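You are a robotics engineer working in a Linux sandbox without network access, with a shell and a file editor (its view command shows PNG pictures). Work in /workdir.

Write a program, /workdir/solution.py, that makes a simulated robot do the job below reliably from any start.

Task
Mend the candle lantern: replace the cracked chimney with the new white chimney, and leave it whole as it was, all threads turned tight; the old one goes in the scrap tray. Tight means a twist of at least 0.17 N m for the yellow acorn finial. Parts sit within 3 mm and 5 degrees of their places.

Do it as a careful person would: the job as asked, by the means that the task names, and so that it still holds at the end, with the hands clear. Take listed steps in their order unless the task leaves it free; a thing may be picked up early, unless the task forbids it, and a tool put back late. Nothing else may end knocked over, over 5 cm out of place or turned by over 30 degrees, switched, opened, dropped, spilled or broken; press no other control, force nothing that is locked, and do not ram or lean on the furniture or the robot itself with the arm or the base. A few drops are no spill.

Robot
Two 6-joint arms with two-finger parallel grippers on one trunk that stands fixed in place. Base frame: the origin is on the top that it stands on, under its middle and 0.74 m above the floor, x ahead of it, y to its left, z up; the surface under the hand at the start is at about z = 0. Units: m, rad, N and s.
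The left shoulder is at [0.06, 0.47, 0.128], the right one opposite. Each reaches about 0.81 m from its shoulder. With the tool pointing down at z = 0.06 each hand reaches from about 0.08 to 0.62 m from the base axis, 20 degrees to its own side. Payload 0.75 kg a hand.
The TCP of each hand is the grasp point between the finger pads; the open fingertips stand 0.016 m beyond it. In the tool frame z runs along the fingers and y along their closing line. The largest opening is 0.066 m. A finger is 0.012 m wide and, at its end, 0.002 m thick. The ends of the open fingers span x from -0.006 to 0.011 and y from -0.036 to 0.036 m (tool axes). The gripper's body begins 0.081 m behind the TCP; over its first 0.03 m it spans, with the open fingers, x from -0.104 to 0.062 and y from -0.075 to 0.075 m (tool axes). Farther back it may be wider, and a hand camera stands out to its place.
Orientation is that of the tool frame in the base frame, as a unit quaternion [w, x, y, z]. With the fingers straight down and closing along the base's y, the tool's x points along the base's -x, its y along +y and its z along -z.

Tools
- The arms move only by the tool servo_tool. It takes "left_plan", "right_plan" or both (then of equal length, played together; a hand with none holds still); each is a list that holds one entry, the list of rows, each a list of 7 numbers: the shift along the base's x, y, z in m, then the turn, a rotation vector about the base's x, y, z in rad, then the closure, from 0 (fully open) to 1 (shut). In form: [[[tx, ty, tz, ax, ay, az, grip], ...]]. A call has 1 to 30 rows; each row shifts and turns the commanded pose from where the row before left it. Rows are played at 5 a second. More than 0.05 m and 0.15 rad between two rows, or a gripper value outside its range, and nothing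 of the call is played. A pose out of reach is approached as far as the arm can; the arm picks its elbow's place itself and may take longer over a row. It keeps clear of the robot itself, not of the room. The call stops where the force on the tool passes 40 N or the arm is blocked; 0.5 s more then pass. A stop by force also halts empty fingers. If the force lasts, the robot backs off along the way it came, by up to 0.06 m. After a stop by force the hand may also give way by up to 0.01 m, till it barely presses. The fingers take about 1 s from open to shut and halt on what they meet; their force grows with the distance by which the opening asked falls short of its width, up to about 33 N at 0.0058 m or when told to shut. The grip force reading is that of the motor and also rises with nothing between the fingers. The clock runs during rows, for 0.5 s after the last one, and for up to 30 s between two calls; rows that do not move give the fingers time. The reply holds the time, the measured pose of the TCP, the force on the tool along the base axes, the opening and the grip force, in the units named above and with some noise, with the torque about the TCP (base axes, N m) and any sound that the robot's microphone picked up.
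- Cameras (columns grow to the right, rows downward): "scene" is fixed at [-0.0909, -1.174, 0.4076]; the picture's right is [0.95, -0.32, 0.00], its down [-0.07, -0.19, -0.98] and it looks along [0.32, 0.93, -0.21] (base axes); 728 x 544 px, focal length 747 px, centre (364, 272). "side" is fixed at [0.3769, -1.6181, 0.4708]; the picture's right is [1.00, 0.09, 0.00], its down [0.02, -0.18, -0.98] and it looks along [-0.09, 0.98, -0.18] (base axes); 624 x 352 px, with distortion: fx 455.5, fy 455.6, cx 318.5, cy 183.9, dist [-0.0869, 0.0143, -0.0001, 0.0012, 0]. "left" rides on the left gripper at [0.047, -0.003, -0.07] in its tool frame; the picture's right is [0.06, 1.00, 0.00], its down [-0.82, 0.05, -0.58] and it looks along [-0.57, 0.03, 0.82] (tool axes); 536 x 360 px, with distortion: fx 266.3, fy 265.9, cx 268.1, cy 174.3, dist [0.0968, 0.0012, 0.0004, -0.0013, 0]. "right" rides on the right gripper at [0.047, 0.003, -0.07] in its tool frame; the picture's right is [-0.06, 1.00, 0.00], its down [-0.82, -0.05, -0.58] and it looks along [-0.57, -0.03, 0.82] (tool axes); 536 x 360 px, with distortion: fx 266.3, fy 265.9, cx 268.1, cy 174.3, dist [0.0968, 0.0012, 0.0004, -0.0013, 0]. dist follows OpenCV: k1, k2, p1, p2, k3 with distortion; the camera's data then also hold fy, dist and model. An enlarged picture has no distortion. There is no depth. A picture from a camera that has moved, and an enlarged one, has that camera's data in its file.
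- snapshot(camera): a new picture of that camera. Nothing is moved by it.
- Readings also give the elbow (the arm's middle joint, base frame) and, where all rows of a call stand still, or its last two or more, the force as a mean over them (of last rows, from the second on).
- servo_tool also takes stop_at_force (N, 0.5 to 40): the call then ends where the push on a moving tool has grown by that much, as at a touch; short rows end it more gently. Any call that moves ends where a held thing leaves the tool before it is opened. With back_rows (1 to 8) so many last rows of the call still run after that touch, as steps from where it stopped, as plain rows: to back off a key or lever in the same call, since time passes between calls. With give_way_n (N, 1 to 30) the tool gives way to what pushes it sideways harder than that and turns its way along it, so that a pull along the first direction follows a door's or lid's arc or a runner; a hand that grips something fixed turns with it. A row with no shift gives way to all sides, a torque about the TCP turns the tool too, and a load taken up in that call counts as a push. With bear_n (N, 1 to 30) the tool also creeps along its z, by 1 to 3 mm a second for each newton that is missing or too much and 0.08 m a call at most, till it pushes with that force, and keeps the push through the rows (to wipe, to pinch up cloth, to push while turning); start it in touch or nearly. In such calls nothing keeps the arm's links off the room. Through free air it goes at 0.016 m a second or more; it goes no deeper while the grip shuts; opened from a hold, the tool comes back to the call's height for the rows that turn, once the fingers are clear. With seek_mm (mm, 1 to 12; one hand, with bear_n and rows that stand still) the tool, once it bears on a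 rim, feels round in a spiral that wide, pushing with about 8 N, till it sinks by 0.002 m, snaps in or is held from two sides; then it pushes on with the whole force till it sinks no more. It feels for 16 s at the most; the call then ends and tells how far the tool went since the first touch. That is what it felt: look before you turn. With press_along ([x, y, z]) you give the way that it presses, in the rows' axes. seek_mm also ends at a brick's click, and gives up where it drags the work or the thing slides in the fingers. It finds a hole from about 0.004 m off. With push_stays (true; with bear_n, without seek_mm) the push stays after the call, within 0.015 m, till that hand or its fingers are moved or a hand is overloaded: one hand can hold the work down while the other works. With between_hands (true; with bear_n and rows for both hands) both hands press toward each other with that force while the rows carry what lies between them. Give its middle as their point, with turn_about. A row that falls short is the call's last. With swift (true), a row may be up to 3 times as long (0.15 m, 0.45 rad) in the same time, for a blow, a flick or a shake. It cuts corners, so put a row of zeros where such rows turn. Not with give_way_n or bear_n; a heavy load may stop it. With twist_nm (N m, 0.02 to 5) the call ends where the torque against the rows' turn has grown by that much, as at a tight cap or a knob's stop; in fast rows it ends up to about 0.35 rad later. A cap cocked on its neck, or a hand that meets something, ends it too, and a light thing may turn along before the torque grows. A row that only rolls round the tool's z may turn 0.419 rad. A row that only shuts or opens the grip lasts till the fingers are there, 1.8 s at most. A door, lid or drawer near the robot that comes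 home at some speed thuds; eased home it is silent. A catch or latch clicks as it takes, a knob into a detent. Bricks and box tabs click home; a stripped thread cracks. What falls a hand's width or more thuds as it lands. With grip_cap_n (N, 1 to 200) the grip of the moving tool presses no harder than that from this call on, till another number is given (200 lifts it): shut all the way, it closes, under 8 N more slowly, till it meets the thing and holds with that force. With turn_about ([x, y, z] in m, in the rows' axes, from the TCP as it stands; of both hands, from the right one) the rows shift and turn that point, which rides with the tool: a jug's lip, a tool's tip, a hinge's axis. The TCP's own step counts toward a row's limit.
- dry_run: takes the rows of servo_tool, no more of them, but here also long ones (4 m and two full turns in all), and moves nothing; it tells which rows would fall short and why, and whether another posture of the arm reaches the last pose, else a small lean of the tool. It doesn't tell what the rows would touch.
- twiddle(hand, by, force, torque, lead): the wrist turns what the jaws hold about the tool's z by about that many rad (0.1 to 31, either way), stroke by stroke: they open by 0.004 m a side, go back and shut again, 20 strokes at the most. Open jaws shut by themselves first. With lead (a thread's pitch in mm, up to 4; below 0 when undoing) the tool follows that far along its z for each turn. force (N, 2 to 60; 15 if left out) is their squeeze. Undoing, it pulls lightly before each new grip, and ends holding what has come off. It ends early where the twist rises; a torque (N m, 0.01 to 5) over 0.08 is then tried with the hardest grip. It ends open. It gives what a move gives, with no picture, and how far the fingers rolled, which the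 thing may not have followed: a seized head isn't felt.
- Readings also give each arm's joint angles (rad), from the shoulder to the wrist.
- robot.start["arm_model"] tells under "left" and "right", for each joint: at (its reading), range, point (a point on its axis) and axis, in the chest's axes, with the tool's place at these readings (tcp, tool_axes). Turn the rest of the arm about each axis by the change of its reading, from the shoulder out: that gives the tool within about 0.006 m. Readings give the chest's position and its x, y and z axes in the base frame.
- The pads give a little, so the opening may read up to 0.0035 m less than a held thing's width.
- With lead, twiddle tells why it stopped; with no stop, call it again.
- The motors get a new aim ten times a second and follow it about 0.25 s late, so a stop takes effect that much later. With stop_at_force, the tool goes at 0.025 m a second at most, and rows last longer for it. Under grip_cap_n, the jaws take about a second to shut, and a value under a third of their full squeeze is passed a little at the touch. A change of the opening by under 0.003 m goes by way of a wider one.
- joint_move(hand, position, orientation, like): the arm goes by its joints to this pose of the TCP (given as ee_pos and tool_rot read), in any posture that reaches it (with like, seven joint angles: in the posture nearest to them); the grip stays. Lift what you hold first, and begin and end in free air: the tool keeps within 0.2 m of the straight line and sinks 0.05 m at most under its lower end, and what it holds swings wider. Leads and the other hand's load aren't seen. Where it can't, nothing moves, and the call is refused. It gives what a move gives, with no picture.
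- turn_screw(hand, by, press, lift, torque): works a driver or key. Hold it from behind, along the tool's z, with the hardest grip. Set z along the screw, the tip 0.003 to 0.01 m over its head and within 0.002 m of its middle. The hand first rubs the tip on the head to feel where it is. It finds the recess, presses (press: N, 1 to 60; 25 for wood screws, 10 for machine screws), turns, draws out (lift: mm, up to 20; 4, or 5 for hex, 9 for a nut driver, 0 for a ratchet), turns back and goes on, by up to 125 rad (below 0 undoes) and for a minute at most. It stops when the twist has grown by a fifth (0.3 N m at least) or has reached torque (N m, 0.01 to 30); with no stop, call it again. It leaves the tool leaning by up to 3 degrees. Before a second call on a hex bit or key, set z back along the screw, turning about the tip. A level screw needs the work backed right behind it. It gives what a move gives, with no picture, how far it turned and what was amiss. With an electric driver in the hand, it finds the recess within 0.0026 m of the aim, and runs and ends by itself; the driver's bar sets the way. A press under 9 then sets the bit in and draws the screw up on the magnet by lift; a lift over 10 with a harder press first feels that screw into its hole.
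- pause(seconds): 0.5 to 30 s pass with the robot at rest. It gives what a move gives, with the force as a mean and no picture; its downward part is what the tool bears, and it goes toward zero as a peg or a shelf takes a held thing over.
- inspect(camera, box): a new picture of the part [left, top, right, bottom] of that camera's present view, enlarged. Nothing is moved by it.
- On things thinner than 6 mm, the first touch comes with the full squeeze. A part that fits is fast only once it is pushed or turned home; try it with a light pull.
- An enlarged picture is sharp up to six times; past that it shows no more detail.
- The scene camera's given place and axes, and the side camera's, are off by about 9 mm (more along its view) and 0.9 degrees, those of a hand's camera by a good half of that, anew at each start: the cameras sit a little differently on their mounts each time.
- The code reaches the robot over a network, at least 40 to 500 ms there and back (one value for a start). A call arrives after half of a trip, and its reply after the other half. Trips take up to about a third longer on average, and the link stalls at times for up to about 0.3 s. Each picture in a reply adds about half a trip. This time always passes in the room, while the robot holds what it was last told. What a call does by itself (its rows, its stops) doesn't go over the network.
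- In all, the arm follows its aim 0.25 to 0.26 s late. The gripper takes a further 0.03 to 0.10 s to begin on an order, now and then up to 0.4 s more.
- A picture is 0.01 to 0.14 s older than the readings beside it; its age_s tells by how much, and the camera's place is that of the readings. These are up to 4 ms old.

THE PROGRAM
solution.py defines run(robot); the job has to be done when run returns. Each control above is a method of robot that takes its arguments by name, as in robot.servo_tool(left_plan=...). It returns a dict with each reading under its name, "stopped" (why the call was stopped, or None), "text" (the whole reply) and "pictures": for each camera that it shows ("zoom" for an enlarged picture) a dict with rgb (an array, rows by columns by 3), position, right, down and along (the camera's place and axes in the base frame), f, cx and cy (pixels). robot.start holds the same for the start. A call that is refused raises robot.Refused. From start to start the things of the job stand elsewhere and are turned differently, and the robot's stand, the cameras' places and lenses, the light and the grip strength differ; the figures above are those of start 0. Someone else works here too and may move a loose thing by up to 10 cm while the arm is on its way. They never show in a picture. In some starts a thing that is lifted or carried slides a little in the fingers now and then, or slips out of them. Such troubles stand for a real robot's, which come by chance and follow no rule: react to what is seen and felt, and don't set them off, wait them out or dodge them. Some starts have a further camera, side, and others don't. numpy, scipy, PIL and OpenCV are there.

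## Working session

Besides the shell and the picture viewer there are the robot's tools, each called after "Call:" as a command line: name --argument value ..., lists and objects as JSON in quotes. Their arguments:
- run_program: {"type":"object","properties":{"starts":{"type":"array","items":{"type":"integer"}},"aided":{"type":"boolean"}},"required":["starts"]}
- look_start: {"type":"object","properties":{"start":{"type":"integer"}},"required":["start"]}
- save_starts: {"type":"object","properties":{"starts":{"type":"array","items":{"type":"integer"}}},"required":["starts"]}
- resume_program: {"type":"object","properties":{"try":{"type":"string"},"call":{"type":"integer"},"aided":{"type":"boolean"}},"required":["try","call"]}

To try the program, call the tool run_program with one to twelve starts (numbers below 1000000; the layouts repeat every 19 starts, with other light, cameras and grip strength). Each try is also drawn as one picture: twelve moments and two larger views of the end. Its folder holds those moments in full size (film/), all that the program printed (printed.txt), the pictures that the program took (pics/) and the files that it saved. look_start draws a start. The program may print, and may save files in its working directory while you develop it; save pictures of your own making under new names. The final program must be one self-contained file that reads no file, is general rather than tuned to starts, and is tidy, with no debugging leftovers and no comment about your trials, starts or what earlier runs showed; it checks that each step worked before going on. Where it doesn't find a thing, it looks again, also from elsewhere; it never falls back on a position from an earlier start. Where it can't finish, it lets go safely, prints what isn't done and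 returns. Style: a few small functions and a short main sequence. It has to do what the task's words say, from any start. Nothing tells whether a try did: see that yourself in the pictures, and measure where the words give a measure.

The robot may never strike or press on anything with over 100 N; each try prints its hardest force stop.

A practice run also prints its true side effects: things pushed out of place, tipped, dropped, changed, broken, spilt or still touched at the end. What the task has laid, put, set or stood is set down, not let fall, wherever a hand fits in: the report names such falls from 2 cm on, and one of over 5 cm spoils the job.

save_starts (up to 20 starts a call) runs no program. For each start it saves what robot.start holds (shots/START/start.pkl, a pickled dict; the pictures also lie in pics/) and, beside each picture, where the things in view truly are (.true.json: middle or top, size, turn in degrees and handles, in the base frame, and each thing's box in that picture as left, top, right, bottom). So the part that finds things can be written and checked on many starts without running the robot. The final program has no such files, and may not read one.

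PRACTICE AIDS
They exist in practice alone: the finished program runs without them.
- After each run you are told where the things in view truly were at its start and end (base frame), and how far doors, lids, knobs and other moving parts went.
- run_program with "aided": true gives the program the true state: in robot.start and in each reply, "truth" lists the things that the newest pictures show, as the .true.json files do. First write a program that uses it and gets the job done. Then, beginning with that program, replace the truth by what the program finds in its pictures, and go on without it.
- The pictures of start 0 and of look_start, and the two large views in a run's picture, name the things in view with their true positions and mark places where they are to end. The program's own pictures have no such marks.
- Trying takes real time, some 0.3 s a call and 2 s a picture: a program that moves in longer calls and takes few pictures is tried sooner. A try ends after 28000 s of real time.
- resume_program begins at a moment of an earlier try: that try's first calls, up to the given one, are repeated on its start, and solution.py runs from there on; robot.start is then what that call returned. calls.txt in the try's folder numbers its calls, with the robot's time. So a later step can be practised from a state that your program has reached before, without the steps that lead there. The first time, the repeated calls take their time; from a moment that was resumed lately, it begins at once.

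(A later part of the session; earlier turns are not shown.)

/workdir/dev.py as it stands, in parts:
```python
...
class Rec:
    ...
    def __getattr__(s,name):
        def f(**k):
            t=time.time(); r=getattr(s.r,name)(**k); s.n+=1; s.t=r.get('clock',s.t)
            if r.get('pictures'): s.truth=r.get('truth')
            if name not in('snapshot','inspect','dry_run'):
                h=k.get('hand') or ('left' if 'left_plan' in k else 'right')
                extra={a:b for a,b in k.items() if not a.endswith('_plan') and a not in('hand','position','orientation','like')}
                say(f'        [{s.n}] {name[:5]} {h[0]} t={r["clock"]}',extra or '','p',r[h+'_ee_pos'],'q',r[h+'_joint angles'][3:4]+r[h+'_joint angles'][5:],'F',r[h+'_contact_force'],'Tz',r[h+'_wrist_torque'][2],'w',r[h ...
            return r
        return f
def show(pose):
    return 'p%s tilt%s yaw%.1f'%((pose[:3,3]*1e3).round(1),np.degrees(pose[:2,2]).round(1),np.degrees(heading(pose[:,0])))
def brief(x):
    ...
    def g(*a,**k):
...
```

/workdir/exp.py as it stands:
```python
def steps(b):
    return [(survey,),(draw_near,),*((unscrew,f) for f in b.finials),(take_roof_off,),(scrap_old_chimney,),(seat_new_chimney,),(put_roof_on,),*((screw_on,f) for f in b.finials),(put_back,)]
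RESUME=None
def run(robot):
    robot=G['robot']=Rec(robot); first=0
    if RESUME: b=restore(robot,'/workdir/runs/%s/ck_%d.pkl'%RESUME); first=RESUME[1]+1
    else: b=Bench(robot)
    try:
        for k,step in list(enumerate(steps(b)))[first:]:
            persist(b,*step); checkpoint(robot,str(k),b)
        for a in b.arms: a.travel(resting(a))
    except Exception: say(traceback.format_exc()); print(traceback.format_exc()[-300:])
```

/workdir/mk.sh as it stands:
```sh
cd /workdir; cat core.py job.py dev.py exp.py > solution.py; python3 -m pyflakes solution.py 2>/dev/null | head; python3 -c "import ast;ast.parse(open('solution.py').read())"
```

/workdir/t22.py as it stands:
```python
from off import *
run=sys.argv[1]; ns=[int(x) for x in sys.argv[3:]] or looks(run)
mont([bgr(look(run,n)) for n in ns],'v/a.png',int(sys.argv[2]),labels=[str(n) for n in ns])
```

Call:
run_program --starts '[3,8]' --aided true

```text
start 3: the program ran to its end; ended at 120 s after 37 calls; force stops 0; side effects: none; picture: runs/020_start3/film.png
truly, at the start (base frame, m): black candle lantern middle [0.224, 0.008, 0.084], turned -80.0 degrees; white chimney middle [0.38, 0.114, 0.062], turned 176.0 degrees; round lantern roof middle [0.224, 0.008, 0.189], turned -80.0 degrees; yellow acorn finial middle [0.285, 0.02, 0.175], turned -80.0 degrees; yellow acorn finial middle [0.184, 0.056, 0.175], turned -80.0 degrees; yellow acorn finial middle [0.203, -0.05, 0.175], turned -80.0 degrees; cracked chimney middle [0.224, 0.008, 0.086], turned -80.0 degrees; scrap tray top [0.325, -0.29, 0.004], turned -90.0 degrees; black dowel leg middle [0.301, 0.564, 0.048], turned -90.0 degrees; red drilled plinth middle [0.335, 0.4, 0.02], turned -90.0 degrees; woolly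 sheep body middle [0.405, 0.595, 0.03], turned -90.0 degrees; finished sample sheep middle [0.565, 0.42, 0.097], turned -102.0 degrees; black dowel leg middle [0.301, 0.616, 0.048], turned -90.0 degrees; black dowel leg middle [0.249, 0.564, 0.048], turned -90.0 degrees; scrap tray middle [0.325, -0.29, 0.015], turned -90.0 degrees; black dowel leg middle [0.249, 0.616, 0.048], turned -90.0 degrees
truly, at the end (base frame, m): black candle lantern middle [0.224, 0.008, 0.084], turned -80.0 degrees; white chimney middle [0.38, 0.114, 0.062], turned 176.0 degrees; round lantern roof middle [0.224, 0.008, 0.189], turned -80.0 degrees; yellow acorn finial middle [0.285, 0.02, 0.175], turned -80.0 degrees; yellow acorn finial middle [0.184, 0.056, 0.175], turned -80.0 degrees; yellow acorn finial middle [0.203, -0.05, 0.175], turned -80.0 degrees; cracked chimney middle [0.224, 0.008, 0.086], turned -80.0 degrees; scrap tray top [0.325, -0.29, 0.004], turned -90.0 degrees; black dowel leg middle [0.301, 0.564, 0.048], turned -90.0 degrees; black dowel leg middle [0.249, 0.564, 0.048], turned -90.0 degrees; black dowel leg middle [0.301, 0.616, 0.048], turned -90.0 degrees; red drilled plinth middle [0.335, 0.4, 0.02], turned -90.0 degrees; black dowel leg middle [0.249, 0.616, 0.048], turned -90.0 degrees; woolly sheep body middle [0.405, 0.595, 0.03], turned -90.0 degrees; scrap tray middle [0.325, -0.29, 0.015], turned -90.0 degrees; black sheep head middle [0.26, 0.242, 0.041], turned -90.0 degrees
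g: a place is out of the left arm's reach
g: a place is out of the left arm's reach
g: a place is out of the left arm's reach
g: a place is out of the left arm's reach
g: a place is out of the left arm's reach
~~~~~~~^^^^^^^^^^^^^^^^^^^^^^^^
  File "solution.py", line 528, in travel
    goal = self.eased(raised(pose, height - pose[2, 3]))
  File "solution.py", line 483, in eased
    raise Trouble(f'a place is out of the {self.name} arm\'s reach')
<run_path>.Trouble: a place is out of the left arm's reach

start 8: the program ran to its end; ended at 109 s after 37 calls; force stops 0; side effects: none; picture: runs/020_start8/film.png
truly, at the start (base frame, m): black candle lantern middle [0.287, 0.051, 0.084], turned -91.0 degrees; white chimney middle [0.244, -0.145, 0.062], turned 176.0 degrees; round lantern roof middle [0.287, 0.051, 0.189], turned -91.0 degrees; yellow acorn finial middle [0.349, 0.05, 0.175], turned -91.0 degrees; yellow acorn finial middle [0.256, 0.105, 0.175], turned -91.0 degrees; yellow acorn finial middle [0.255, -0.002, 0.175], turned -91.0 degrees; cracked chimney middle [0.287, 0.051, 0.086], turned -91.0 degrees; scrap tray top [0.275, -0.29, 0.004], turned -90.0 degrees; wooden crow middle [0.3, 0.224, 0.041], turned -90.0 degrees; black sheep head middle [0.21, 0.242, 0.041], turned -90.0 degrees; leaflet middle [0.546, -0.166, 0.133], turned -99.0 degrees; scrap tray middle [0.275, -0.29, 0.015], turned -90.0 degrees; red drilled plinth middle [0.285, 0.4, 0.02], turned -90.0 degrees
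truly, at the end (base frame, m): black candle lantern middle [0.287, 0.051, 0.084], turned -91.0 degrees; white chimney middle [0.244, -0.145, 0.062], turned 176.0 degrees; round lantern roof middle [0.287, 0.051, 0.189], turned -91.0 degrees; yellow acorn finial middle [0.349, 0.05, 0.175], turned -91.0 degrees; yellow acorn finial middle [0.256, 0.105, 0.175], turned -91.0 degrees; yellow acorn finial middle [0.255, -0.002, 0.175], turned -91.0 degrees; cracked chimney middle [0.287, 0.051, 0.086], turned -91.0 degrees; scrap tray top [0.275, -0.29, 0.004], turned -90.0 degrees; black dowel leg middle [0.251, 0.564, 0.048], turned -90.0 degrees; black dowel leg middle [0.199, 0.564, 0.048], turned -90.0 degrees; red drilled plinth middle [0.285, 0.4, 0.02], turned -90.0 degrees; black dowel leg middle [0.251, 0.616, 0.048], turned -90.0 degrees; woolly sheep body middle [0.355, 0.595, 0.03], turned -90.0 degrees; black dowel leg middle [0.199, 0.616, 0.048], turned -90.0 degrees; finished sample sheep middle [0.515, 0.42, 0.097], turned -102.0 degrees; scrap tray middle [0.275, -0.29, 0.015], turned -90.0 degrees
g: a place is out of the left arm's reach
g: a place is out of the left arm's reach
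g: a place is out of the left arm's reach
g: a place is out of the left arm's reach
g: a place is out of the left arm's reach
~~~~~~~^^^^^^^^^^^^^^^^^^^^^^^^
  File "solution.py", line 528, in travel
    goal = self.eased(raised(pose, height - pose[2, 3]))
  File "solution.py", line 483, in eased
    raise Trouble(f'a place is out of the {self.name} arm\'s reach')
<run_path>.Trouble: a place is out of the left arm's reach
```

```bash
cd /workdir; grep -v '^        fit' runs/020_start3/log.txt | tail -60 | cut -c1-220
```

```text
  ! go_to_finial TROUBLE a place is out of the left arm's reach
! unscrew TROUBLE a place is out of the left arm's reach
> clear_hands  t=120.2 n=37
> unscrew  finial t=120.2 n=37
  > go_to_finial  finial t=120.2 n=37
    > locate  left lantern t=120.2 n=37
    ! locate TROUBLE a place is out of the left arm's reach
  ! go_to_finial TROUBLE a place is out of the left arm's reach
! unscrew TROUBLE a place is out of the left arm's reach
> clear_hands  t=120.2 n=37
> unscrew  finial t=120.2 n=37
  > go_to_finial  finial t=120.2 n=37
    > locate  left lantern t=120.2 n=37
    ! locate TROUBLE a place is out of the left arm's reach
  ! go_to_finial TROUBLE a place is out of the left arm's reach
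! unscrew TROUBLE a place is out of the left arm's reach
> clear_hands  t=120.2 n=37
> unscrew  finial t=120.2 n=37
  > go_to_finial  finial t=120.2 n=37
    > locate  left lantern t=120.2 n=37
    ! locate TROUBLE a place is out of the left arm's reach
  ! go_to_finial TROUBLE a place is out of the left arm's reach
! unscrew TROUBLE a place is out of the left arm's reach
> clear_hands  t=120.2 n=37
> unscrew  finial t=120.2 n=37
  > go_to_finial  finial t=120.2 n=37
    > locate  left lantern t=120.2 n=37
    ! locate TROUBLE a place is out of the left arm's reach
  ! go_to_finial TROUBLE a place is out of the left arm's reach
! unscrew TROUBLE a place is out of the left arm's reach
> clear_hands  t=120.2 n=37
Traceback (most recent call last):
  File "solution.py", line 1280, in run
    persist(b,*step); checkpoint(robot,str(k),b)
    ~~~~~~~^^^^^^^^^
  File "solution.py", line 1175, in persist
    return step(bench, *parts)
  File "solution.py", line 1219, in g
    try: r=f(*a,**k)
           ~^^^^^^^^
  File "solution.py", line 1045, in unscrew
    arm = go_to_finial(bench, finial)
  File "solution.py", line 1219, in g
    try: r=f(*a,**k)
           ~^^^^^^^^
  File "solution.py", line 1022, in go_to_finial
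    locate(bench, arm, bench.lantern)
    ~~~~~~^^^^^^^^^^^^^^^^^^^^^^^^^^^
  File "solution.py", line 1219, in g
    try: r=f(*a,**k)
           ~^^^^^^^^
  File "solution.py", line 825, in locate
    arm.travel(level(view @ arm.grip))
    ~~~~~~~~~~^^^^^^^^^^^^^^^^^^^^^^^^
  File "solution.py", line 528, in travel
    goal = self.eased(raised(pose, height - pose[2, 3]))
  File "solution.py", line 483, in eased
    raise Trouble(f'a place is out of the {self.name} arm\'s reach')
<run_path>.Trouble: a place is out of the left arm's reach
```

```bash
cd /workdir; sed -i 's/arm.travel(level(view @ arm.grip))/arm.travel(level(view @ arm.grip) if arm.load else view)/' job.py; sed -i 's/def g(\*a,\*\*k):\n//' dev.py; python3 - <<'E'
d=open('dev.py').read()
d=d.replace("        return r\n    return g\n_fit","        return r\n    g.__name__=name\n    return g\n_fit")
open('dev.py','w').write(d)
E
sh mk.sh
```

```text
(no output)
```

Call:
run_program --starts '[3,8]' --aided true

```text
start 3: the program ran to its end; ended at 805 s after 432 calls; force stops 0; side effects: lantern roof is still touched; picture: runs/021_start3/film.png
truly, at the start (base frame, m): black candle lantern middle [0.224, 0.008, 0.084], turned -80.0 degrees; white chimney middle [0.38, 0.114, 0.062], turned 176.0 degrees; round lantern roof middle [0.224, 0.008, 0.189], turned -80.0 degrees; yellow acorn finial middle [0.285, 0.02, 0.175], turned -80.0 degrees; yellow acorn finial middle [0.184, 0.056, 0.175], turned -80.0 degrees; yellow acorn finial middle [0.203, -0.05, 0.175], turned -80.0 degrees; cracked chimney middle [0.224, 0.008, 0.086], turned -80.0 degrees; scrap tray top [0.325, -0.29, 0.004], turned -90.0 degrees; black dowel leg middle [0.301, 0.564, 0.048], turned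 -90.0 degrees; red drilled plinth middle [0.335, 0.4, 0.02], turned -90.0 degrees; woolly sheep body middle [0.405, 0.595, 0.03], turned -90.0 degrees; finished sample sheep middle [0.565, 0.42, 0.097], turned -102.0 degrees; black dowel leg middle [0.301, 0.616, 0.048], turned -90.0 degrees; black dowel leg middle [0.249, 0.564, 0.048], turned -90.0 degrees; scrap tray middle [0.325, -0.29, 0.015], turned -90.0 degrees; black dowel leg middle [0.249, 0.616, 0.048], turned -90.0 degrees
truly, at the end (base frame, m): black candle lantern middle [0.225, 0.007, 0.084], turned -77.0 degrees; white chimney middle [0.225, 0.006, 0.086], turned 154.0 degrees; round lantern roof middle [0.068, 0.158, 0.066], turned -89.0 degrees; yellow acorn finial middle [0.181, 0.254, 0.016], turned -77.0 degrees; yellow acorn finial middle [0.181, 0.197, 0.016], turned -108.0 degrees; yellow acorn finial middle [0.111, -0.168, 0.016], turned -112.0 degrees; cracked chimney middle [0.325, -0.291, 0.066], turned -116.0 degrees; scrap tray top [0.325, -0.29, 0.004], turned -90.0 degrees; black sheep head middle [0.26, 0.242, 0.041], turned -90.0 degrees; wooden crow middle [0.35, 0.224, 0.041], turned -90.0 degrees; scrap tray middle [0.325, -0.29, 0.015], turned -90.0 degrees; red drilled plinth middle [0.335, 0.4, 0.02], turned -90.0 degrees
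put_roof_on: the roof is not where it was
put_roof_on: the roof does not lie in the fingers as it should
    ~~~~~~~~~~~~^^^^^
  File "solution.py", line 1219, in g
    try: r=f(*a,**k)
           ~^^^^^^^^
  File "solution.py", line 847, in measure_grip
    raise Trouble(f'the {thing.name} does not lie in the fingers as it should')
<run_path>.Trouble: the roof does not lie in the fingers as it should

start 8: the program ran to its end; ended at 364 s after 189 calls; force stops 0; side effects: none; picture: runs/021_start8/film.png
truly, at the start (base frame, m): black candle lantern middle [0.287, 0.051, 0.084], turned -91.0 degrees; white chimney middle [0.244, -0.145, 0.062], turned 176.0 degrees; round lantern roof middle [0.287, 0.051, 0.189], turned -91.0 degrees; yellow acorn finial middle [0.349, 0.05, 0.175], turned -91.0 degrees; yellow acorn finial middle [0.256, 0.105, 0.175], turned -91.0 degrees; yellow acorn finial middle [0.255, -0.002, 0.175], turned -91.0 degrees; cracked chimney middle [0.287, 0.051, 0.086], turned -91.0 degrees; scrap tray top [0.275, -0.29, 0.004], turned -90.0 degrees; wooden crow middle [0.3, 0.224, 0.041], turned -90.0 degrees; black sheep head middle [0.21, 0.242, 0.041], turned -90.0 degrees; leaflet middle [0.546, -0.166, 0.133], turned -99.0 degrees; scrap tray middle [0.275, -0.29, 0.015], turned -90.0 degrees; red drilled plinth middle [0.285, 0.4, 0.02], turned -90.0 degrees
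truly, at the end (base frame, m): black candle lantern middle [0.288, 0.054, 0.084], turned -87.0 degrees; white chimney middle [0.244, -0.145, 0.062], turned 176.0 degrees; round lantern roof middle [0.288, 0.054, 0.189], turned -87.0 degrees; yellow acorn finial middle [0.111, 0.16, 0.016], turned -123.0 degrees; yellow acorn finial middle [0.238, 0.079, 0.172], turned 174.0 degrees; yellow acorn finial middle [0.26, -0.001, 0.175], turned -87.0 degrees; cracked chimney middle [0.288, 0.054, 0.086], turned -87.0 degrees; scrap tray top [0.275, -0.29, 0.004], turned -90.0 degrees; wooden crow middle [0.3, 0.224, 0.041], turned -90.0 degrees; black sheep head middle [0.21, 0.242, 0.041], turned -90.0 degrees; scrap tray middle [0.275, -0.29, 0.015], turned -90.0 degrees; red drilled plinth middle [0.285, 0.4, 0.02], turned -90.0 degrees; leaflet middle [0.546, -0.166, 0.133], turned -99.0 degrees
unscrew: the finial is not where it was
unscrew: the finial is not where it was
unscrew: the finial is not where it was
unscrew: the finial is not where it was
unscrew: the finial is not where it was
line 872, in approach
    refine(arm, thing)
    ~~~~~~^^^^^^^^^^^^
  File "solution.py", line 1219, in g
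    try: r=f(*a,**k)
           ~^^^^^^^^
  File "solution.py", line 835, in refine
    raise Trouble(f'the {thing.name} is not where it was')
<run_path>.Trouble: the finial is not where it was
```

```bash
cd /workdir; grep -n "CHECKPOINT\|TROUBLE" runs/021_start3/log.txt runs/021_start8/log.txt | head -60; L=$(grep -n "CHECKPOINT 6" runs/021_start3/log.txt | cut -d: -f1); tail -n +$L runs/021_start3/log.txt | cut -c1-200 | head -230
```

```text
runs/021_start3/log.txt:110:CHECKPOINT 0 36
runs/021_start3/log.txt:112:CHECKPOINT 1 36
runs/021_start3/log.txt:259:CHECKPOINT 2 119
runs/021_start3/log.txt:418:CHECKPOINT 3 208
runs/021_start3/log.txt:561:CHECKPOINT 4 281
runs/021_start3/log.txt:615:CHECKPOINT 5 312
runs/021_start3/log.txt:682:CHECKPOINT 6 348
runs/021_start3/log.txt:760:CHECKPOINT 7 395
runs/021_start3/log.txt:788:      ! refine TROUBLE the roof is not where it was
runs/021_start3/log.txt:789:    ! approach TROUBLE the roof is not where it was
runs/021_start3/log.txt:790:  ! pick TROUBLE the roof is not where it was
runs/021_start3/log.txt:791:! put_roof_on TROUBLE the roof is not where it was
runs/021_start3/log.txt:852:    ! measure_grip TROUBLE the roof does not lie in the fingers as it should
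runs/021_start3/log.txt:853:  ! pick TROUBLE the roof does not lie in the fingers as it should
runs/021_start3/log.txt:854:! put_roof_on TROUBLE the roof does not lie in the fingers as it should
runs/021_start3/log.txt:862:      ! measure_grip TROUBLE the roof does not lie in the fingers as it should
runs/021_start3/log.txt:863:    ! set_down TROUBLE the roof does not lie in the fingers as it should
runs/021_start3/log.txt:864:  ! park TROUBLE the roof does not lie in the fingers as it should
runs/021_start3/log.txt:865:! clear_hands TROUBLE the roof does not lie in the fingers as it should
runs/021_start8/log.txt:105:CHECKPOINT 0 37
runs/021_start8/log.txt:107:CHECKPOINT 1 37
runs/021_start8/log.txt:244:CHECKPOINT 2 110
runs/021_start8/log.txt:362:    ! refine TROUBLE the finial is not where it was
runs/021_start8/log.txt:363:  ! regrip TROUBLE the finial is not where it was
runs/021_start8/log.txt:364:! unscrew TROUBLE the finial is not where it was
runs/021_start8/log.txt:381:      ! refine TROUBLE the finial is not where it was
runs/021_start8/log.txt:382:    ! approach TROUBLE the finial is not where it was
runs/021_start8/log.txt:383:  ! go_to_finial TROUBLE the finial is not where it was
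runs/021_start8/log.txt:384:! unscrew TROUBLE the finial is not where it was
runs/021_start8/log.txt:399:      ! refine TROUBLE the finial is not where it was
runs/021_start8/log.txt:400:    ! approach TROUBLE the finial is not where it was
runs/021_start8/log.txt:401:  ! go_to_finial TROUBLE the finial is not where it was
runs/021_start8/log.txt:402:! unscrew TROUBLE the finial is not where it was
runs/021_start8/log.txt:417:      ! refine TROUBLE the finial is not where it was
runs/021_start8/log.txt:418:    ! approach TROUBLE the finial is not where it was
runs/021_start8/log.txt:419:  ! go_to_finial TROUBLE the finial is not where it was
runs/021_start8/log.txt:420:! unscrew TROUBLE the finial is not where it was
runs/021_start8/log.txt:435:      ! refine TROUBLE the finial is not where it was
runs/021_start8/log.txt:436:    ! approach TROUBLE the finial is not where it was
runs/021_start8/log.txt:437:  ! go_to_finial TROUBLE the finial is not where it was
runs/021_start8/log.txt:438:! unscrew TROUBLE the finial is not where it was
CHECKPOINT 6 348
> seat_new_chimney  t=665.6 n=348
        [349] servo r t=667.8  p [0.2755, -0.3237, 0.3097] q [1.614, 1.812, -0.045] F [-3.6, -1.7, -4.2] Tz -0.02 w 0.066 0.0  
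        [350] servo r t=670.1  p [0.3036, -0.473, 0.3132] q [1.651, 1.822, -0.051] F [-3.4, 1.0, -3.9] Tz -0.02 w 0.066 0.0  
  > pick  left white chimney t=670.1 n=350
    > locate  left white chimney t=670.1 n=350
        [351] servo l t=671.4  p [0.3126, 0.471, 0.3155] q [1.63, 1.806, -0.024] F [0.2, -0.3, 0.7] Tz 0.03 w 0.0661 0.1  
        [352] servo l t=675.7  p [0.3342, 0.1529, 0.2616] q [1.21, 1.702, -0.005] F [-4.7, 6.0, -4.2] Tz 0.0 w 0.0661 0.0  
      > recognise   white chimney t=675.7 n=353
        fit q=0.98 p[377.4 118.3   0.1] tilt[-0.1  0.1] yaw-0.6 pic 353
      < recognise True p[377.4 118.3   0.1] tilt[-0.1  0.1] yaw-0.6 TRUE [0.38, 0.114] z0.0 tilt0 yaw176.0
    > grip_for  left white chimney t=675.7 n=353
    < grip_for p[  0.   0. 111.] tilt[0. 0.] yaw-150.0
    > approach left white chimney p[  0.   0. 111.] tilt[0. 0.] yaw-150.0 t=675.7 n=353
        [354] servo l t=679.3  p [0.3748, 0.1123, 0.2645] q [0.822, 1.838, 0.414] F [-7.5, 7.6, -5.8] Tz -0.03 w 0.0661 0.0  
        [355] servo l t=681.8  p [0.3847, 0.1016, 0.1625] q [1.182, 1.47, 0.407] F [0.8, -1.3, 2.8] Tz 0.0 w 0.0661 0.1  
      > refine left white chimney t=681.8 n=355
        fit q=0.99 p[376.7 117.9   0.8] tilt[-0.1  0.1] yaw-54.6 pic 356
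      < refine  p[376.7 117.9   0.8] tilt[-0.1  0.1] yaw-54.6 TRUE [0.38, 0.114] z0.0 tilt0 yaw176.0
        [357] servo l t=683.0  p [0.3847, 0.1016, 0.1622] q [1.183, 1.47, 0.407] F [0.0, -0.6, 3.1] Tz -0.01 w 0.0661 0.1  
        [358] servo l t=684.5  p [0.3782, 0.1086, 0.145] q [1.251, 1.438, 0.393] F [8.0, -7.5, 0.9] Tz -0.01 w 0.0661 0.1  
        [359] servo l t=685.8  p [0.377, 0.1084, 0.1484] q [1.251, 1.442, 0.394] F [3.7, -3.8, -1.8] Tz -0.03 w 0.0661 0.1  
      settle True 2 [ 0.2  0.3  2.2 -6.7 -4.5  1.7]
        [360] servo l t=687.2  p [0.3787, 0.1063, 0.1188] q [1.33, 1.333, 0.394] F [0.2, 0.1, 3.0] Tz -0.04 w 0.0661 0.0  
        [361] servo l t=688.5  p [0.3763, 0.1077, 0.1112] q [1.354, 1.316, 0.396] F [1.1, -2.5, 3.4] Tz -0.04 w 0.0661 0.0  
        [362] servo l t=689.8  p [0.3782, 0.1097, 0.1139] q [1.346, 1.326, 0.396] F [-3.4, 3.3, -1.3] Tz 0.01 w 0.0661 0.0  
        [363] servo l t=691.0  p [0.3773, 0.1082, 0.1147] q [1.344, 1.328, 0.396] F [-4.0, 4.3, -1.1] Tz -0.02 w 0.0661 0.1  
      settle True 4 [-0.   0.3 -1.1  2.  -0.9 -2.4]
    > close_on left white chimney t=691.0 n=363
        [364] servo l t=692.8  p [0.3776, 0.108, 0.1149] q [1.342, 1.328, 0.393] F [-3.1, 2.6, -0.3] Tz -0.05 w 0.0553 32.7  
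        [365] servo l t=695.1  p [0.3763, 0.1096, 0.1356] q [1.29, 1.403, 0.393] F [0.7, -0.8, -6.6] Tz -0.02 w 0.0553 32.9  
        [366] servo l t=696.8  p [0.3739, 0.112, 0.1914] q [1.147, 1.573, 0.393] F [0.2, -0.7, -5.2] Tz -0.01 w 0.0553 33.1  
        [367] servo l t=698.8  p [0.3729, 0.1133, 0.2491] q [0.911, 1.778, 0.393] F [-6.0, 8.3, -5.8] Tz -0.01 w 0.0553 32.9  
        [368] servo l t=701.1  p [0.369, 0.118, 0.3026] q [0.658, 1.963, 0.394] F [-6.4, 8.8, -8.9] Tz 0.04 w 0.0553 32.7  
    > measure_grip left t=701.1 n=368
        fit q=0.77 p[368.1 127.  299.1] tilt[-1.   0.9] yaw-54.6 pic 369
    < measure_grip  held p[370.1 125.3 188.2] tilt[-1.   0.9] yaw-54.6 intool p[  -0.7    0.5 -112.5] tilt[-0.1 -0.3] yaw-30.0 TRUE [0.371, 0.122] z0.187 tilt1 yaw176.0
  > locate  left lantern t=701.1 n=369
        [370] servo l t=703.5  p [0.3332, 0.093, 0.3002] q [0.667, 1.974, -0.014] F [3.3, -4.4, -1.3] Tz 0.07 w 0.0553 32.7  
    > recognise   lantern t=703.5 n=371
        fit q=0.70 p[223.4   9.7   0.4] tilt[0. 0.] yaw-76.4 pic 371
    < recognise True p[223.4   9.7   0.4] tilt[0. 0.] yaw-76.4 TRUE [0.225, 0.007] z0.0 tilt0 yaw-77.0
        [372] servo l t=706.6  p [0.216, 0.01, 0.3077] q [0.618, 1.902, 0.408] F [-3.8, 11.4, -8.4] Tz -0.02 w 0.0553 32.8  
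  > refine left lantern t=706.6 n=372
        fit q=0.81 p[223.9   9.5   0.8] tilt[ 0.1 -0. ] yaw-76.7 pic 373
  < refine  p[223.9   9.5   0.8] tilt[ 0.1 -0. ] yaw-76.7 TRUE [0.225, 0.007] z0.0 tilt0 yaw-77.0
        [374] servo l t=708.6  p [0.2199, 0.009, 0.2928] q [0.593, 1.937, 0.396] F [-3.0, 11.0, -8.6] Tz -0.06 w 0.0553 32.2  
        [375] servo l t=710.0  p [0.2175, 0.0076, 0.2932] q [0.579, 1.946, 0.398] F [-3.2, 12.1, -9.5] Tz -0.03 w 0.0553 32.4  
        [376] servo l t=711.4  p [0.219, 0.0077, 0.2943] q [0.56, 1.957, 0.407] F [-0.9, 2.8, -1.7] Tz 0.0 w 0.0553 32.9  
      settle True 3 [ 0.  -1.5  0.1 -1.8  4.4 -8.6]
        [377] servo l t=713.5  p [0.2249, -0.013, 0.2381] q [0.714, 1.801, 0.391] F [-1.5, 1.6, -0.5] Tz 0.0 w 0.0553 32.8  
        [378] servo l t=715.1  p [0.2235, -0.0045, 0.218] q [0.843, 1.742, 0.4] F [4.6, -13.8, 3.1] Tz 0.03 w 0.0553 32.7  
        [379] servo l t=716.4  p [0.222, -0.0004, 0.2192] q [0.892, 1.717, 0.396] F [4.6, -14.6, 2.7] Tz -0.03 w 0.0553 33.1  
      settle True 3 [-0.9  0.7 -0.   0.8 -0.3  1.2]
        [380] servo l t=718.3  p [0.2226, -0.0043, 0.1669] q [1.068, 1.546, 0.4] F [3.7, -10.4, 0.5] Tz 0.03 w 0.0553 32.7  
        [381] servo l t=719.5  p [0.2204, -0.001, 0.1619] q [1.119, 1.51, 0.4] F [4.3, -12.7, 0.9] Tz -0.01 w 0.0553 33.2  
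      settle True 2 [ 0.8  1.1  2.3  2.6 -3.1 -1.9]
  > measure_grip left t=719.5 n=381
        fit q=0.90 p[223.    8.4 158.6] tilt[0.3 0.1] yaw-76.5 pic 382
  < measure_grip  held p[222.5   8.3  47.6] tilt[0.3 0.1] yaw-76.5 intool p[  -1.     0.5 -112.4] tilt[ 0.  -0.2] yaw-30.0 TRUE [0.224, 0.006] z0.046 tilt0 yaw154.0
  > refine left lantern t=719.5 n=382
        fit q=0.92 p[223.5   8.7   1.1] tilt[ 0.1 -0.1] yaw-76.3 pic 383
  < refine  p[223.5   8.7   1.1] tilt[ 0.1 -0.1] yaw-76.3 TRUE [0.225, 0.007] z0.0 tilt0 yaw-77.0
  > lower left p[223.5   8.7  25.1] tilt[0. 0.] yaw-76.3 0.0150 t=719.5 n=383
        [384] servo l t=721.5  p [0.2214, -0.0006, 0.1557] q [1.14, 1.487, 0.407] F [2.4, -7.6, 1.3] Tz -0.02 w 0.0553 33.1  
      settle True 1 [-0.6 -0.2 -1.3  0.3  2.  -1.7]
        [385] servo l t=722.8  p [0.2208, -0.0008, 0.1531] q [1.15, 1.478, 0.405] F [0.6, -0.6, 0.3] Tz 0.0 w 0.0553 32.4  
        [386] servo l t=724.0  p [0.221, -0.0015, 0.1513] q [1.155, 1.468, 0.405] F [0.0, -0.9, 2.2] Tz -0.04 w 0.0553 32.3  
        [387] servo l t=725.3  p [0.2206, -0.0008, 0.1466] q [1.169, 1.457, 0.405] F [0.6, -2.2, 1.2] Tz -0.02 w 0.0553 33.0  
        [388] servo l t=726.6  p [0.2206, -0.0013, 0.1454] q [1.171, 1.452, 0.41] F [0.1, 3.1, -0.9] Tz -0.05 w 0.0553 33.4  
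        [389] servo l t=727.8  p [0.2213, -0.0008, 0.1428] q [1.18, 1.445, 0.4] F [0.3, -0.7, 2.5] Tz 0.03 w 0.0553 33.0  
        [390] servo l t=729.1  p [0.2206, -0.0009, 0.1411] q [1.182, 1.443, 0.405] F [0.1, -1.0, 1.3] Tz -0.02 w 0.0553 33.4  
        [391] servo l t=730.4  p [0.221, -0.0015, 0.1396] q [1.182, 1.44, 0.405] F [-1.1, 1.6, 6.9] Tz -0.03 w 0.0553 33.1  
        [392] servo l t=731.6  p [0.221, -0.001, 0.1396] q [1.201, 1.419, 0.405] F [1.5, -3.3, 10.5] Tz 0.02 w 0.0553 33.1  
  < lower 0.0001
        [393] servo l t=732.7  p [0.2211, -0.001, 0.1377] q [1.203, 1.419, 0.407] F [-0.8, 3.7, 0.2] Tz 0.0 w 0.0657 0.0  
        [394] servo l t=734.6  p [0.2205, 0.0013, 0.1964] q [1.007, 1.627, 0.407] F [-1.1, 3.6, -3.9] Tz 0.0 w 0.0657 0.0  
        [395] servo l t=737.1  p [0.2191, 0.0052, 0.2673] q [0.682, 1.885, 0.407] F [-3.7, 10.8, -7.5] Tz 0.02 w 0.0657 0.0  
CHECKPOINT 7 395
> put_roof_on  t=737.1 n=395
  > locate  left lantern t=737.1 n=395
        [396] servo l t=740.2  p [0.2029, 0.0495, 0.2717] q [1.025, 1.778, -0.01] F [2.8, -11.2, 4.9] Tz -0.02 w 0.0657 0.1  
    > recognise   lantern t=740.2 n=397
        fit q=0.76 p[223.9   8.2   0.5] tilt[0.  0.1] yaw-76.3 pic 397
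    < recognise True p[223.9   8.2   0.5] tilt[0.  0.1] yaw-76.3 TRUE [0.225, 0.007] z0.0 tilt0 yaw-77.0
  > grip_for  left roof t=740.2 n=397
  < grip_for p[ 3.  0. 80.] tilt[0. 0.] yaw180.0
        [398] servo l t=743.8  p [0.2191, 0.0023, 0.2636] q [0.637, 1.915, -0.119] F [-2.6, 6.4, -3.5] Tz 0.03 w 0.0657 0.1  
        [399] servo l t=745.0  p [0.2207, -0.0025, 0.2583] q [0.63, 1.902, -0.112] F [-3.6, 10.3, -5.2] Tz -0.02 w 0.0657 0.0  
  > refine left lantern t=745.0 n=399
        fit q=0.84 p[224.6   9.    0.8] tilt[0.  0.1] yaw-76.4 pic 400
  < refine  p[224.6   9.    0.8] tilt[0.  0.1] yaw-76.4 TRUE [0.225, 0.007] z0.0 tilt0 yaw-77.0
  > pick  left roof t=745.0 n=400
    > locate  left roof t=745.0 n=400
        [401] servo l t=747.0  p [0.2201, -0.0004, 0.2651] q [0.606, 1.925, -0.112] F [-4.6, 11.5, -6.8] Tz 0.01 w 0.0657 0.0  
        [402] servo l t=752.5  p [0.0595, 0.1906, 0.3023] q [1.613, 1.747, -0.01] F [-0.3, -4.6, 3.0] Tz 0.03 w 0.0657 0.0  
      > recognise   roof t=752.5 n=403
        fit q=0.77 p[ 65.1 158.3  -1.1] tilt[-0. -0.] yaw-94.3 pic 403
      < recognise True p[ 65.1 158.3  -1.1] tilt[-0. -0.] yaw-94.3 TRUE [0.068, 0.16] z0.0 tilt0 yaw-95.0
    > grip_for  left roof t=752.5 n=403
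    < grip_for p[ 3.  0. 80.] tilt[0. 0.] yaw180.0
    > approach left roof p[ 3.  0. 80.] tilt[0. 0.] yaw180.0 t=752.5 n=403
        [404] servo l t=754.6  p [0.0631, 0.1452, 0.2628] q [1.602, 1.641, -0.108] F [-0.7, 4.1, -1.5] Tz 0.0 w 0.0657 0.0  
        [405] servo l t=757.5  p [0.0607, 0.1416, 0.1023] q [2.046, 1.091, -0.106] F [0.5, -1.1, 3.6] Tz 0.02 w 0.0657 0.0  
      > refine left roof t=757.5 n=405
        fit q=0.09 p[ 66.7 157.2  -0.2] tilt[-0.  0.] yaw-93.9 pic 406
      ! refine TROUBLE the roof is not where it was
    ! approach TROUBLE the roof is not where it was
  ! pick TROUBLE the roof is not where it was
! put_roof_on TROUBLE the roof is not where it was
> clear_hands  t=757.5 n=406
        [407] servo l t=759.5  p [0.0608, 0.1453, 0.1593] q [1.93, 1.283, -0.101] F [-0.4, -0.9, -3.8] Tz 0.02 w 0.0657 0.1  
        [408] servo l t=761.2  p [0.0609, 0.1437, 0.2107] q [1.78, 1.456, -0.105] F [1.1, -1.2, -4.0] Tz 0.01 w 0.0657 0.0  
        [409] servo l t=763.0  p [0.0608, 0.144, 0.2644] q [1.597, 1.639, -0.106] F [0.0, 5.1, -4.0] Tz -0.02 w 0.0657 0.1  
> put_roof_on  t=763.0 n=409
  > locate  left lantern t=763.0 n=409
        [410] servo l t=766.5  p [0.2037, 0.0605, 0.2651] q [1.11, 1.742, -0.023] F [-1.0, 4.4, -3.0] Tz -0.01 w 0.0657 0.2  
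    > recognise   lantern t=766.5 n=411
        fit q=0.76 p[223.6   8.8   0.5] tilt[0.  0.1] yaw-76.5 pic 411
    < recognise True p[223.6   8.8   0.5] tilt[0.  0.1] yaw-76.5 TRUE [0.225, 0.007] z0.0 tilt0 yaw-77.0
  > grip_for  left roof t=766.5 n=411
  < grip_for p[ 3.  0. 80.] tilt[0. 0.] yaw180.0
        [412] servo l t=770.1  p [0.2191, 0.0022, 0.2639] q [0.649, 1.904, -0.113] F [-3.5, 10.5, -6.0] Tz 0.01 w 0.0657 0.0  
        [413] servo l t=771.4  p [0.2205, -0.0027, 0.2575] q [0.635, 1.901, -0.12] F [-3.9, 10.0, -4.5] Tz 0.03 w 0.0657 0.0  
  > refine left lantern t=771.4 n=413
        fit q=0.84 p[224.4   8.9   0.7] tilt[0. 0.] yaw-76.3 pic 414
  < refine  p[224.4   8.9   0.7] tilt[0. 0.] yaw-76.3 TRUE [0.225, 0.007] z0.0 tilt0 yaw-77.0
  > pick  left roof t=771.4 n=414
    > locate  left roof t=771.4 n=414
        [415] servo l t=773.2  p [0.2199, -0.0007, 0.2606] q [0.625, 1.915, -0.12] F [-1.3, 5.5, -3.9] Tz 0.0 w 0.0657 0.0  
        [416] servo l t=778.7  p [0.0587, 0.1914, 0.3057] q [1.604, 1.754, -0.003] F [0.1, -5.0, 2.2] Tz 0.05 w 0.0657 0.0  
      > recognise   roof t=778.7 n=417
        fit q=0.08 p[ 63.4 158.7  -1.5] tilt[ 0. -0.] yaw-92.0 pic 417
        fit q=0.73 p[ 36.4 114.5   0. ] tilt[-0.  0.] yaw-93.6 pic 417
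        fit q=0.58 p[ 36.5 114.7   0.2] tilt[0. 0.] yaw-114.4 pic 417
        fit q=0.58 p[ 36.5 114.6   0.1] tilt[0. 0.] yaw-74.7 pic 417
        fit q=0.56 p[ 36.5 114.6   0.1] tilt[0. 0.] yaw-134.8 pic 417
        fit q=0.60 p[ 36.5 114.7   0.2] tilt[0. 0.] yaw-54.2 pic 417
        fit q=0.73 p[ 36.4 114.5   0.1] tilt[-0.  0.] yaw-93.7 pic 417
        fit q=0.57 p[ 36.5 114.7   0.3] tilt[0. 0.] yaw-113.9 pic 417
        fit q=0.57 p[ 36.5 114.7   0.2] tilt[0. 0.] yaw-74.1 pic 417
        fit q=0.57 p[ 36.5 114.7   0.2] tilt[0. 0.] yaw-133.6 pic 417
        fit q=0.60 p[ 36.5 114.7   0.1] tilt[0. 0.] yaw-54.1 pic 417
        fit q=0.73 p[ 36.4 114.6   0.2] tilt[-0.  0.] yaw-93.6 pic 417
        fit q=0.29 p[ 37.8 118.1   1.2] tilt[0. 0.] yaw-114.2 pic 417
        fit q=0.29 p[ 37.8 118.2   1.2] tilt[0. 0.] yaw-74.2 pic 417
        fit q=0.30 p[ 37.9 118.    1.3] tilt[0. 0.] yaw-134.5 pic 417
        fit q=0.22 p[ 38.4 120.    2.1] tilt[0. 0.] yaw-54.5 pic 417
      < recognise True p[ 36.4 114.5   0.1] tilt[-0.  0.] yaw-93.7 TRUE [0.039, 0.116] z0.0 tilt0 yaw-95.0
    > grip_for  left roof t=778.7 n=417
    < grip_for p[ 3.  0. 80.] tilt[0. 0.] yaw180.0
    > approach left roof p[ 3.  0. 80.] tilt[0. 0.] yaw180.0 t=778.7 n=417
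        [418] servo l t=783.5  p [0.0339, 0.1022, 0.2627] q [1.44, 1.655, -0.016] F [0.9, 5.2, -2.8] Tz 0.04 w 0.0657 0.0  
        [419] servo l t=786.5  p [0.0309, 0.0969, 0.104] q [1.862, 1.141, -0.007] F [-0.4, -1.7, 3.1] Tz 0.0 w 0.0657 0.0  
      > refine left roof t=786.5 n=419
        fit q=0.81 p[ 36.6 114.8   0.9] tilt[-0.  0.] yaw-94.1 pic 420
      < refine  p[ 36.6 114.8   0.9] tilt[-0.  0.] yaw-94.1 TRUE [0.039, 0.116] z0.0 tilt0 yaw-95.0
        [421] servo l t=788.1  p [0.0311, 0.0968, 0.1031] q [1.864, 1.136, -0.007] F [-0.2, -1.2, 2.6] Tz 0.0 w 0.03 0.0  
        [422] servo l t=789.3  p [0.0312, 0.105, 0.1063] q [1.894, 1.134, -0.021] F [-0.5, -6.7, -1.1] Tz 0.02 w 0.03 0.0  
      settle True 1 [ 0.5 -0.4 -0.8 -0.3 -0.4  2.8]
        [423] servo l t=790.8  p [0.032, 0.104, 0.082] q [1.937, 1.052, -0.016] F [-0.2, -0.8, 2.2] Tz 0.02 w 0.03 0.1  
      settle True 1 [-0.3  0.5  0.5  3.  -1.9 -6.1]
    > close_on left roof t=790.8 n=423
        [424] servo l t=792.1  p [0.0321, 0.1054, 0.0789] q [1.937, 1.056, -0.017] F [0.1, 3.9, 0.5] Tz -0.03 w 0.0031 33.6  
        [425] servo l t=794.4  p [0.0321, 0.106, 0.1065] q [1.897, 1.134, -0.021] F [0.1, -1.4, -5.9] Tz -0.02 w 0.0054 32.4  
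        [426] servo l t=796.0  p [0.0329, 0.1077, 0.1595] q [1.782, 1.311, -0.023] F [-0.1, -1.5, -5.5] Tz -0.02 w 0.0053 32.8  
        [427] servo l t=797.7  p [0.0332, 0.109, 0.2137] q [1.635, 1.487, -0.023] F [-0.4, -2.4, -6.2] Tz -0.02 w 0.0053 33.0  
        [428] servo l t=799.7  p [0.0321, 0.1083, 0.2661] q [1.45, 1.663, -0.021] F [0.0, 5.2, -5.1] Tz -0.05 w 0.0053 33.4  
    > measure_grip left t=799.7 n=428
        fit q=0.10 p[ 37.  116.9 266.8] tilt[-0.5  1. ] yaw-94.2 pic 429
    ! measure_grip TROUBLE the roof does not lie in the fingers as it should
  ! pick TROUBLE the roof does not lie in the fingers as it should
! put_roof_on TROUBLE the roof does not lie in the fingers as it should
> clear_hands  t=799.7 n=429
  > park  left t=799.7 n=429
    > set_down left p[ 64. 160.   0.] tilt[ 0. -0.] yaw-89.9 t=799.7 n=429
        [430] servo l t=801.8  p [0.0602, 0.1521, 0.2706] q [1.6, 1.658, -0.014] F [-0.2, -6.7, 2.7] Tz 0.04 w 0.0053 33.0  
        [431] servo l t=804.5  p [0.0611, 0.1446, 0.1176] q [2.018, 1.154, -0.019] F [-0.5, 0.0, 2.1] Tz 0.01 w 0.0053 33.4  
      > measure_grip left t=804.5 n=431
        fit q=0.09 p[ 64.4 154.1 118.6] tilt[-0.3  0.9] yaw-89.7 pic 432
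      ! measure_grip TROUBLE the roof does not lie in the fingers as it should
    ! set_down TROUBLE the roof does not lie in the fingers as it should
  ! park TROUBLE the roof does not lie in the fingers as it should
! clear_hands TROUBLE the roof does not lie in the fingers as it should
Traceback (most recent call last):
  File "solution.py", line 1175, in persist
    return step(bench, *parts)
  File "solution.py", line 1219, in g
    try: r=f(*a,**k)
           ~^^^^^^^^
  File "solution.py", line 1145, in put_roof_on
    pick(bench, arm, roof)
    ~~~~^^^^^^^^^^^^^^^^^^
  File "solution.py", line 1219, in g
    try: r=f(*a,**k)
           ~^^^^^^^^
  File "solution.py", line 898, in pick
    measure_grip(arm)
    ~~~~~~~~~~~~^^^^^
  File "solution.py", line 1219, in g
    try: r=f(*a,**k)
           ~^^^^^^^^
  File "solution.py", line 847, in measure_grip
    raise Trouble(f'the {thing.name} does not lie in the fingers as it should')
<run_path>.Trouble: the roof does not lie in the fingers as it should

During handling of the above exception, another exception occurred:

Traceback (most recent call last):
  File "solution.py", line 1281, in run
    persist(b,*step); checkpoint(robot,str(k),b)
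    ~~~~~~~^^^^^^^^^
  File "solution.py", line 1178, in persist
    clear_hands(bench)
    ~~~~~~~~~~~^^^^^^^
  File "solution.py", line 1219, in g
    try: r=f(*a,**k)
           ~^^^^^^^^
  File "solution.py", line 1165, in clear_hands
    park(bench, arm)
    ~~~~^^^^^^^^^^^^
  File "solution.py", line 1219, in g
    try: r=f(*a,**k)
           ~^^^^^^^^
  File "solution.py", line 953, in park
    set_down(arm, arm.turned(place, arm.bearing(place) + askew))
    ~~~~~~~~^^^^^^^^^^^^^^^^^^^^^^^^^^^^^^^^^^^^^^^^^^^^^^^^^^^^
  File "solution.py", line 1219, in g
    try: r=f(*a,**k)
           ~^^^^^^^^
```

```bash
cd /workdir; python3 t22.py 021_start3 2 406 420 429 432; sed -n 244,366p runs/021_start8/log.txt | cut -c1-190 | tail -50
```

```text
        [146] servo l t=297.5  p [0.2627, 0.1088, 0.1894] q [1.429, 1.529, 2.749] F [0.4, -0.4, 2.9] Tz -0.01 w 0.0234 32.7  
  > regrip left finial -1 t=297.5 n=146
        [147] servo l t=298.5  p [0.2632, 0.1092, 0.1894] q [1.429, 1.529, 2.752] F [-0.5, -0.7, 1.6] Tz -0.02 w 0.0364 0.0  
        [148] servo l t=302.1  p [0.2643, 0.1095, 0.1876] q [1.436, 1.522, -3.035] F [1.9, -2.5, 1.0] Tz 0.0 w 0.0364 0.1  
    > refine left finial t=302.1 n=148
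        fit q=0.89 p[261.6 102.8 164.6] tilt[-0. -0.] yaw154.4 pic 149
    < refine  p[261.6 102.8 164.6] tilt[-0. -0.] yaw154.4 TRUE [0.26, 0.105] z0.165 tilt0 yaw152.0
        [150] servo l t=303.5  p [0.2619, 0.1105, 0.193] q [1.436, 1.529, -3.049] F [4.1, -5.5, -0.8] Tz 0.02 w 0.0364 0.0  
        [151] servo l t=304.8  p [0.2621, 0.1098, 0.1901] q [1.438, 1.525, -3.044] F [-1.3, 3.4, 0.5] Tz 0.0 w 0.0364 0.1  
      settle True 2 [ 0.4 -0.2  0.9  1.2 -2.5 -1.9]
    > close_on left finial t=304.8 n=151
        [152] servo l t=305.7  p [0.2624, 0.1096, 0.19] q [1.438, 1.524, -3.044] F [-0.7, 1.7, 4.7] Tz -0.01 w 0.0233 32.7  
  < regrip 0.0040
        [153] servo l t=309.4  p [0.2623, 0.1095, 0.1911] q [1.431, 1.531, 2.747] F [0.8, -1.8, 9.1] Tz -0.04 w 0.0233 32.9  
  > regrip left finial -1 t=309.4 n=153
        [154] servo l t=310.4  p [0.2623, 0.1094, 0.191] q [1.431, 1.531, 2.754] F [-2.5, 3.6, -1.1] Tz -0.02 w 0.0364 0.1  
        [155] servo l t=314.0  p [0.2628, 0.1093, 0.1892] q [1.436, 1.524, -3.033] F [-2.7, 4.3, -1.2] Tz -0.04 w 0.0364 0.0  
    > refine left finial t=314.0 n=155
        fit q=0.82 p[261.5 102.5 165.7] tilt[0. 0.] yaw126.1 pic 156
    < refine  p[261.5 102.5 165.7] tilt[0. 0.] yaw126.1 TRUE [0.259, 0.105] z0.166 tilt0 yaw121.0
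        [157] servo l t=315.4  p [0.2621, 0.1099, 0.1909] q [1.436, 1.527, -3.054] F [2.5, -4.5, -1.0] Tz 0.03 w 0.0364 0.1  
      settle True 1 [ 0.3 -0.6  1.2  2.  -3.8  6.7]
    > close_on left finial t=315.4 n=157
        [158] servo l t=316.6  p [0.2623, 0.1101, 0.1911] q [1.436, 1.527, -3.056] F [2.6, -5.8, -0.2] Tz 0.01 w 0.0234 33.0  
  < regrip 0.0051
        [159] servo l t=320.3  p [0.2599, 0.111, 0.1931] q [1.431, 1.541, 2.731] F [1.0, -1.7, 0.0] Tz -0.04 w 0.0234 32.8  
  > regrip left finial -1 t=320.3 n=159
        [160] servo l t=321.4  p [0.26, 0.1109, 0.1932] q [1.431, 1.541, 2.74] F [0.7, -0.5, -1.2] Tz -0.01 w 0.0358 0.0  
        [161] servo l t=325.0  p [0.2614, 0.1106, 0.1938] q [1.429, 1.539, -3.035] F [1.3, -2.2, -0.1] Tz -0.01 w 0.0358 0.0  
    > refine left finial t=325.0 n=161
        fit q=0.86 p[258.6 104.3 166.7] tilt[0. 0.] yaw97.8 pic 162
    < refine  p[258.6 104.3 166.7] tilt[0. 0.] yaw97.8 TRUE [0.256, 0.107] z0.167 tilt0 yaw91.0
        [163] servo l t=326.3  p [0.2611, 0.1098, 0.1896] q [1.445, 1.52, -3.049] F [4.3, -7.6, 2.6] Tz 0.0 w 0.0358 0.0  
        [164] servo l t=327.6  p [0.2591, 0.1124, 0.1921] q [1.443, 1.534, -3.047] F [1.5, -1.0, -3.5] Tz -0.01 w 0.0358 0.1  
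        [165] servo l t=328.8  p [0.2597, 0.1112, 0.1932] q [1.443, 1.527, -3.046] F [1.8, -2.9, -1.6] Tz -0.01 w 0.0358 0.1  
      settle True 3 [-0.2 -0.1 -0.1  2.8  2.8  1.3]
    > close_on left finial t=328.8 n=165
        [166] servo l t=330.0  p [0.2597, 0.1108, 0.1935] q [1.443, 1.525, -3.046] F [1.5, -2.5, -0.7] Tz -0.01 w 0.0238 32.9  
  < regrip 0.0061
        [167] servo l t=333.6  p [0.2588, 0.1084, 0.1968] q [1.433, 1.527, 2.752] F [1.4, -3.4, -1.1] Tz -0.03 w 0.0236 33.2  
  > regrip left finial -1 t=333.6 n=167
        [168] servo l t=334.6  p [0.2587, 0.1088, 0.197] q [1.433, 1.531, 2.758] F [0.5, -0.9, -1.8] Tz -0.02 w 0.0364 0.0  
        [169] servo l t=338.3  p [0.2587, 0.1071, 0.2024] q [1.428, 1.524, -3.033] F [2.1, -4.5, 0.7] Tz -0.02 w 0.0364 0.1  
    > refine left finial t=338.3 n=169
        fit q=0.00 p[258.  101.7 170.1] tilt[-0. -0.] yaw69.8 pic 170
    ! refine TROUBLE the finial is not where it was
  ! regrip TROUBLE the finial is not where it was
! unscrew TROUBLE the finial is not where it was
> clear_hands  t=338.3 n=170
        [171] servo l t=340.3  p [0.2578, 0.1119, 0.2594] q [1.215, 1.749, -3.037] F [-3.9, 7.5, -5.5] Tz -0.01 w 0.0364 0.1  
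```

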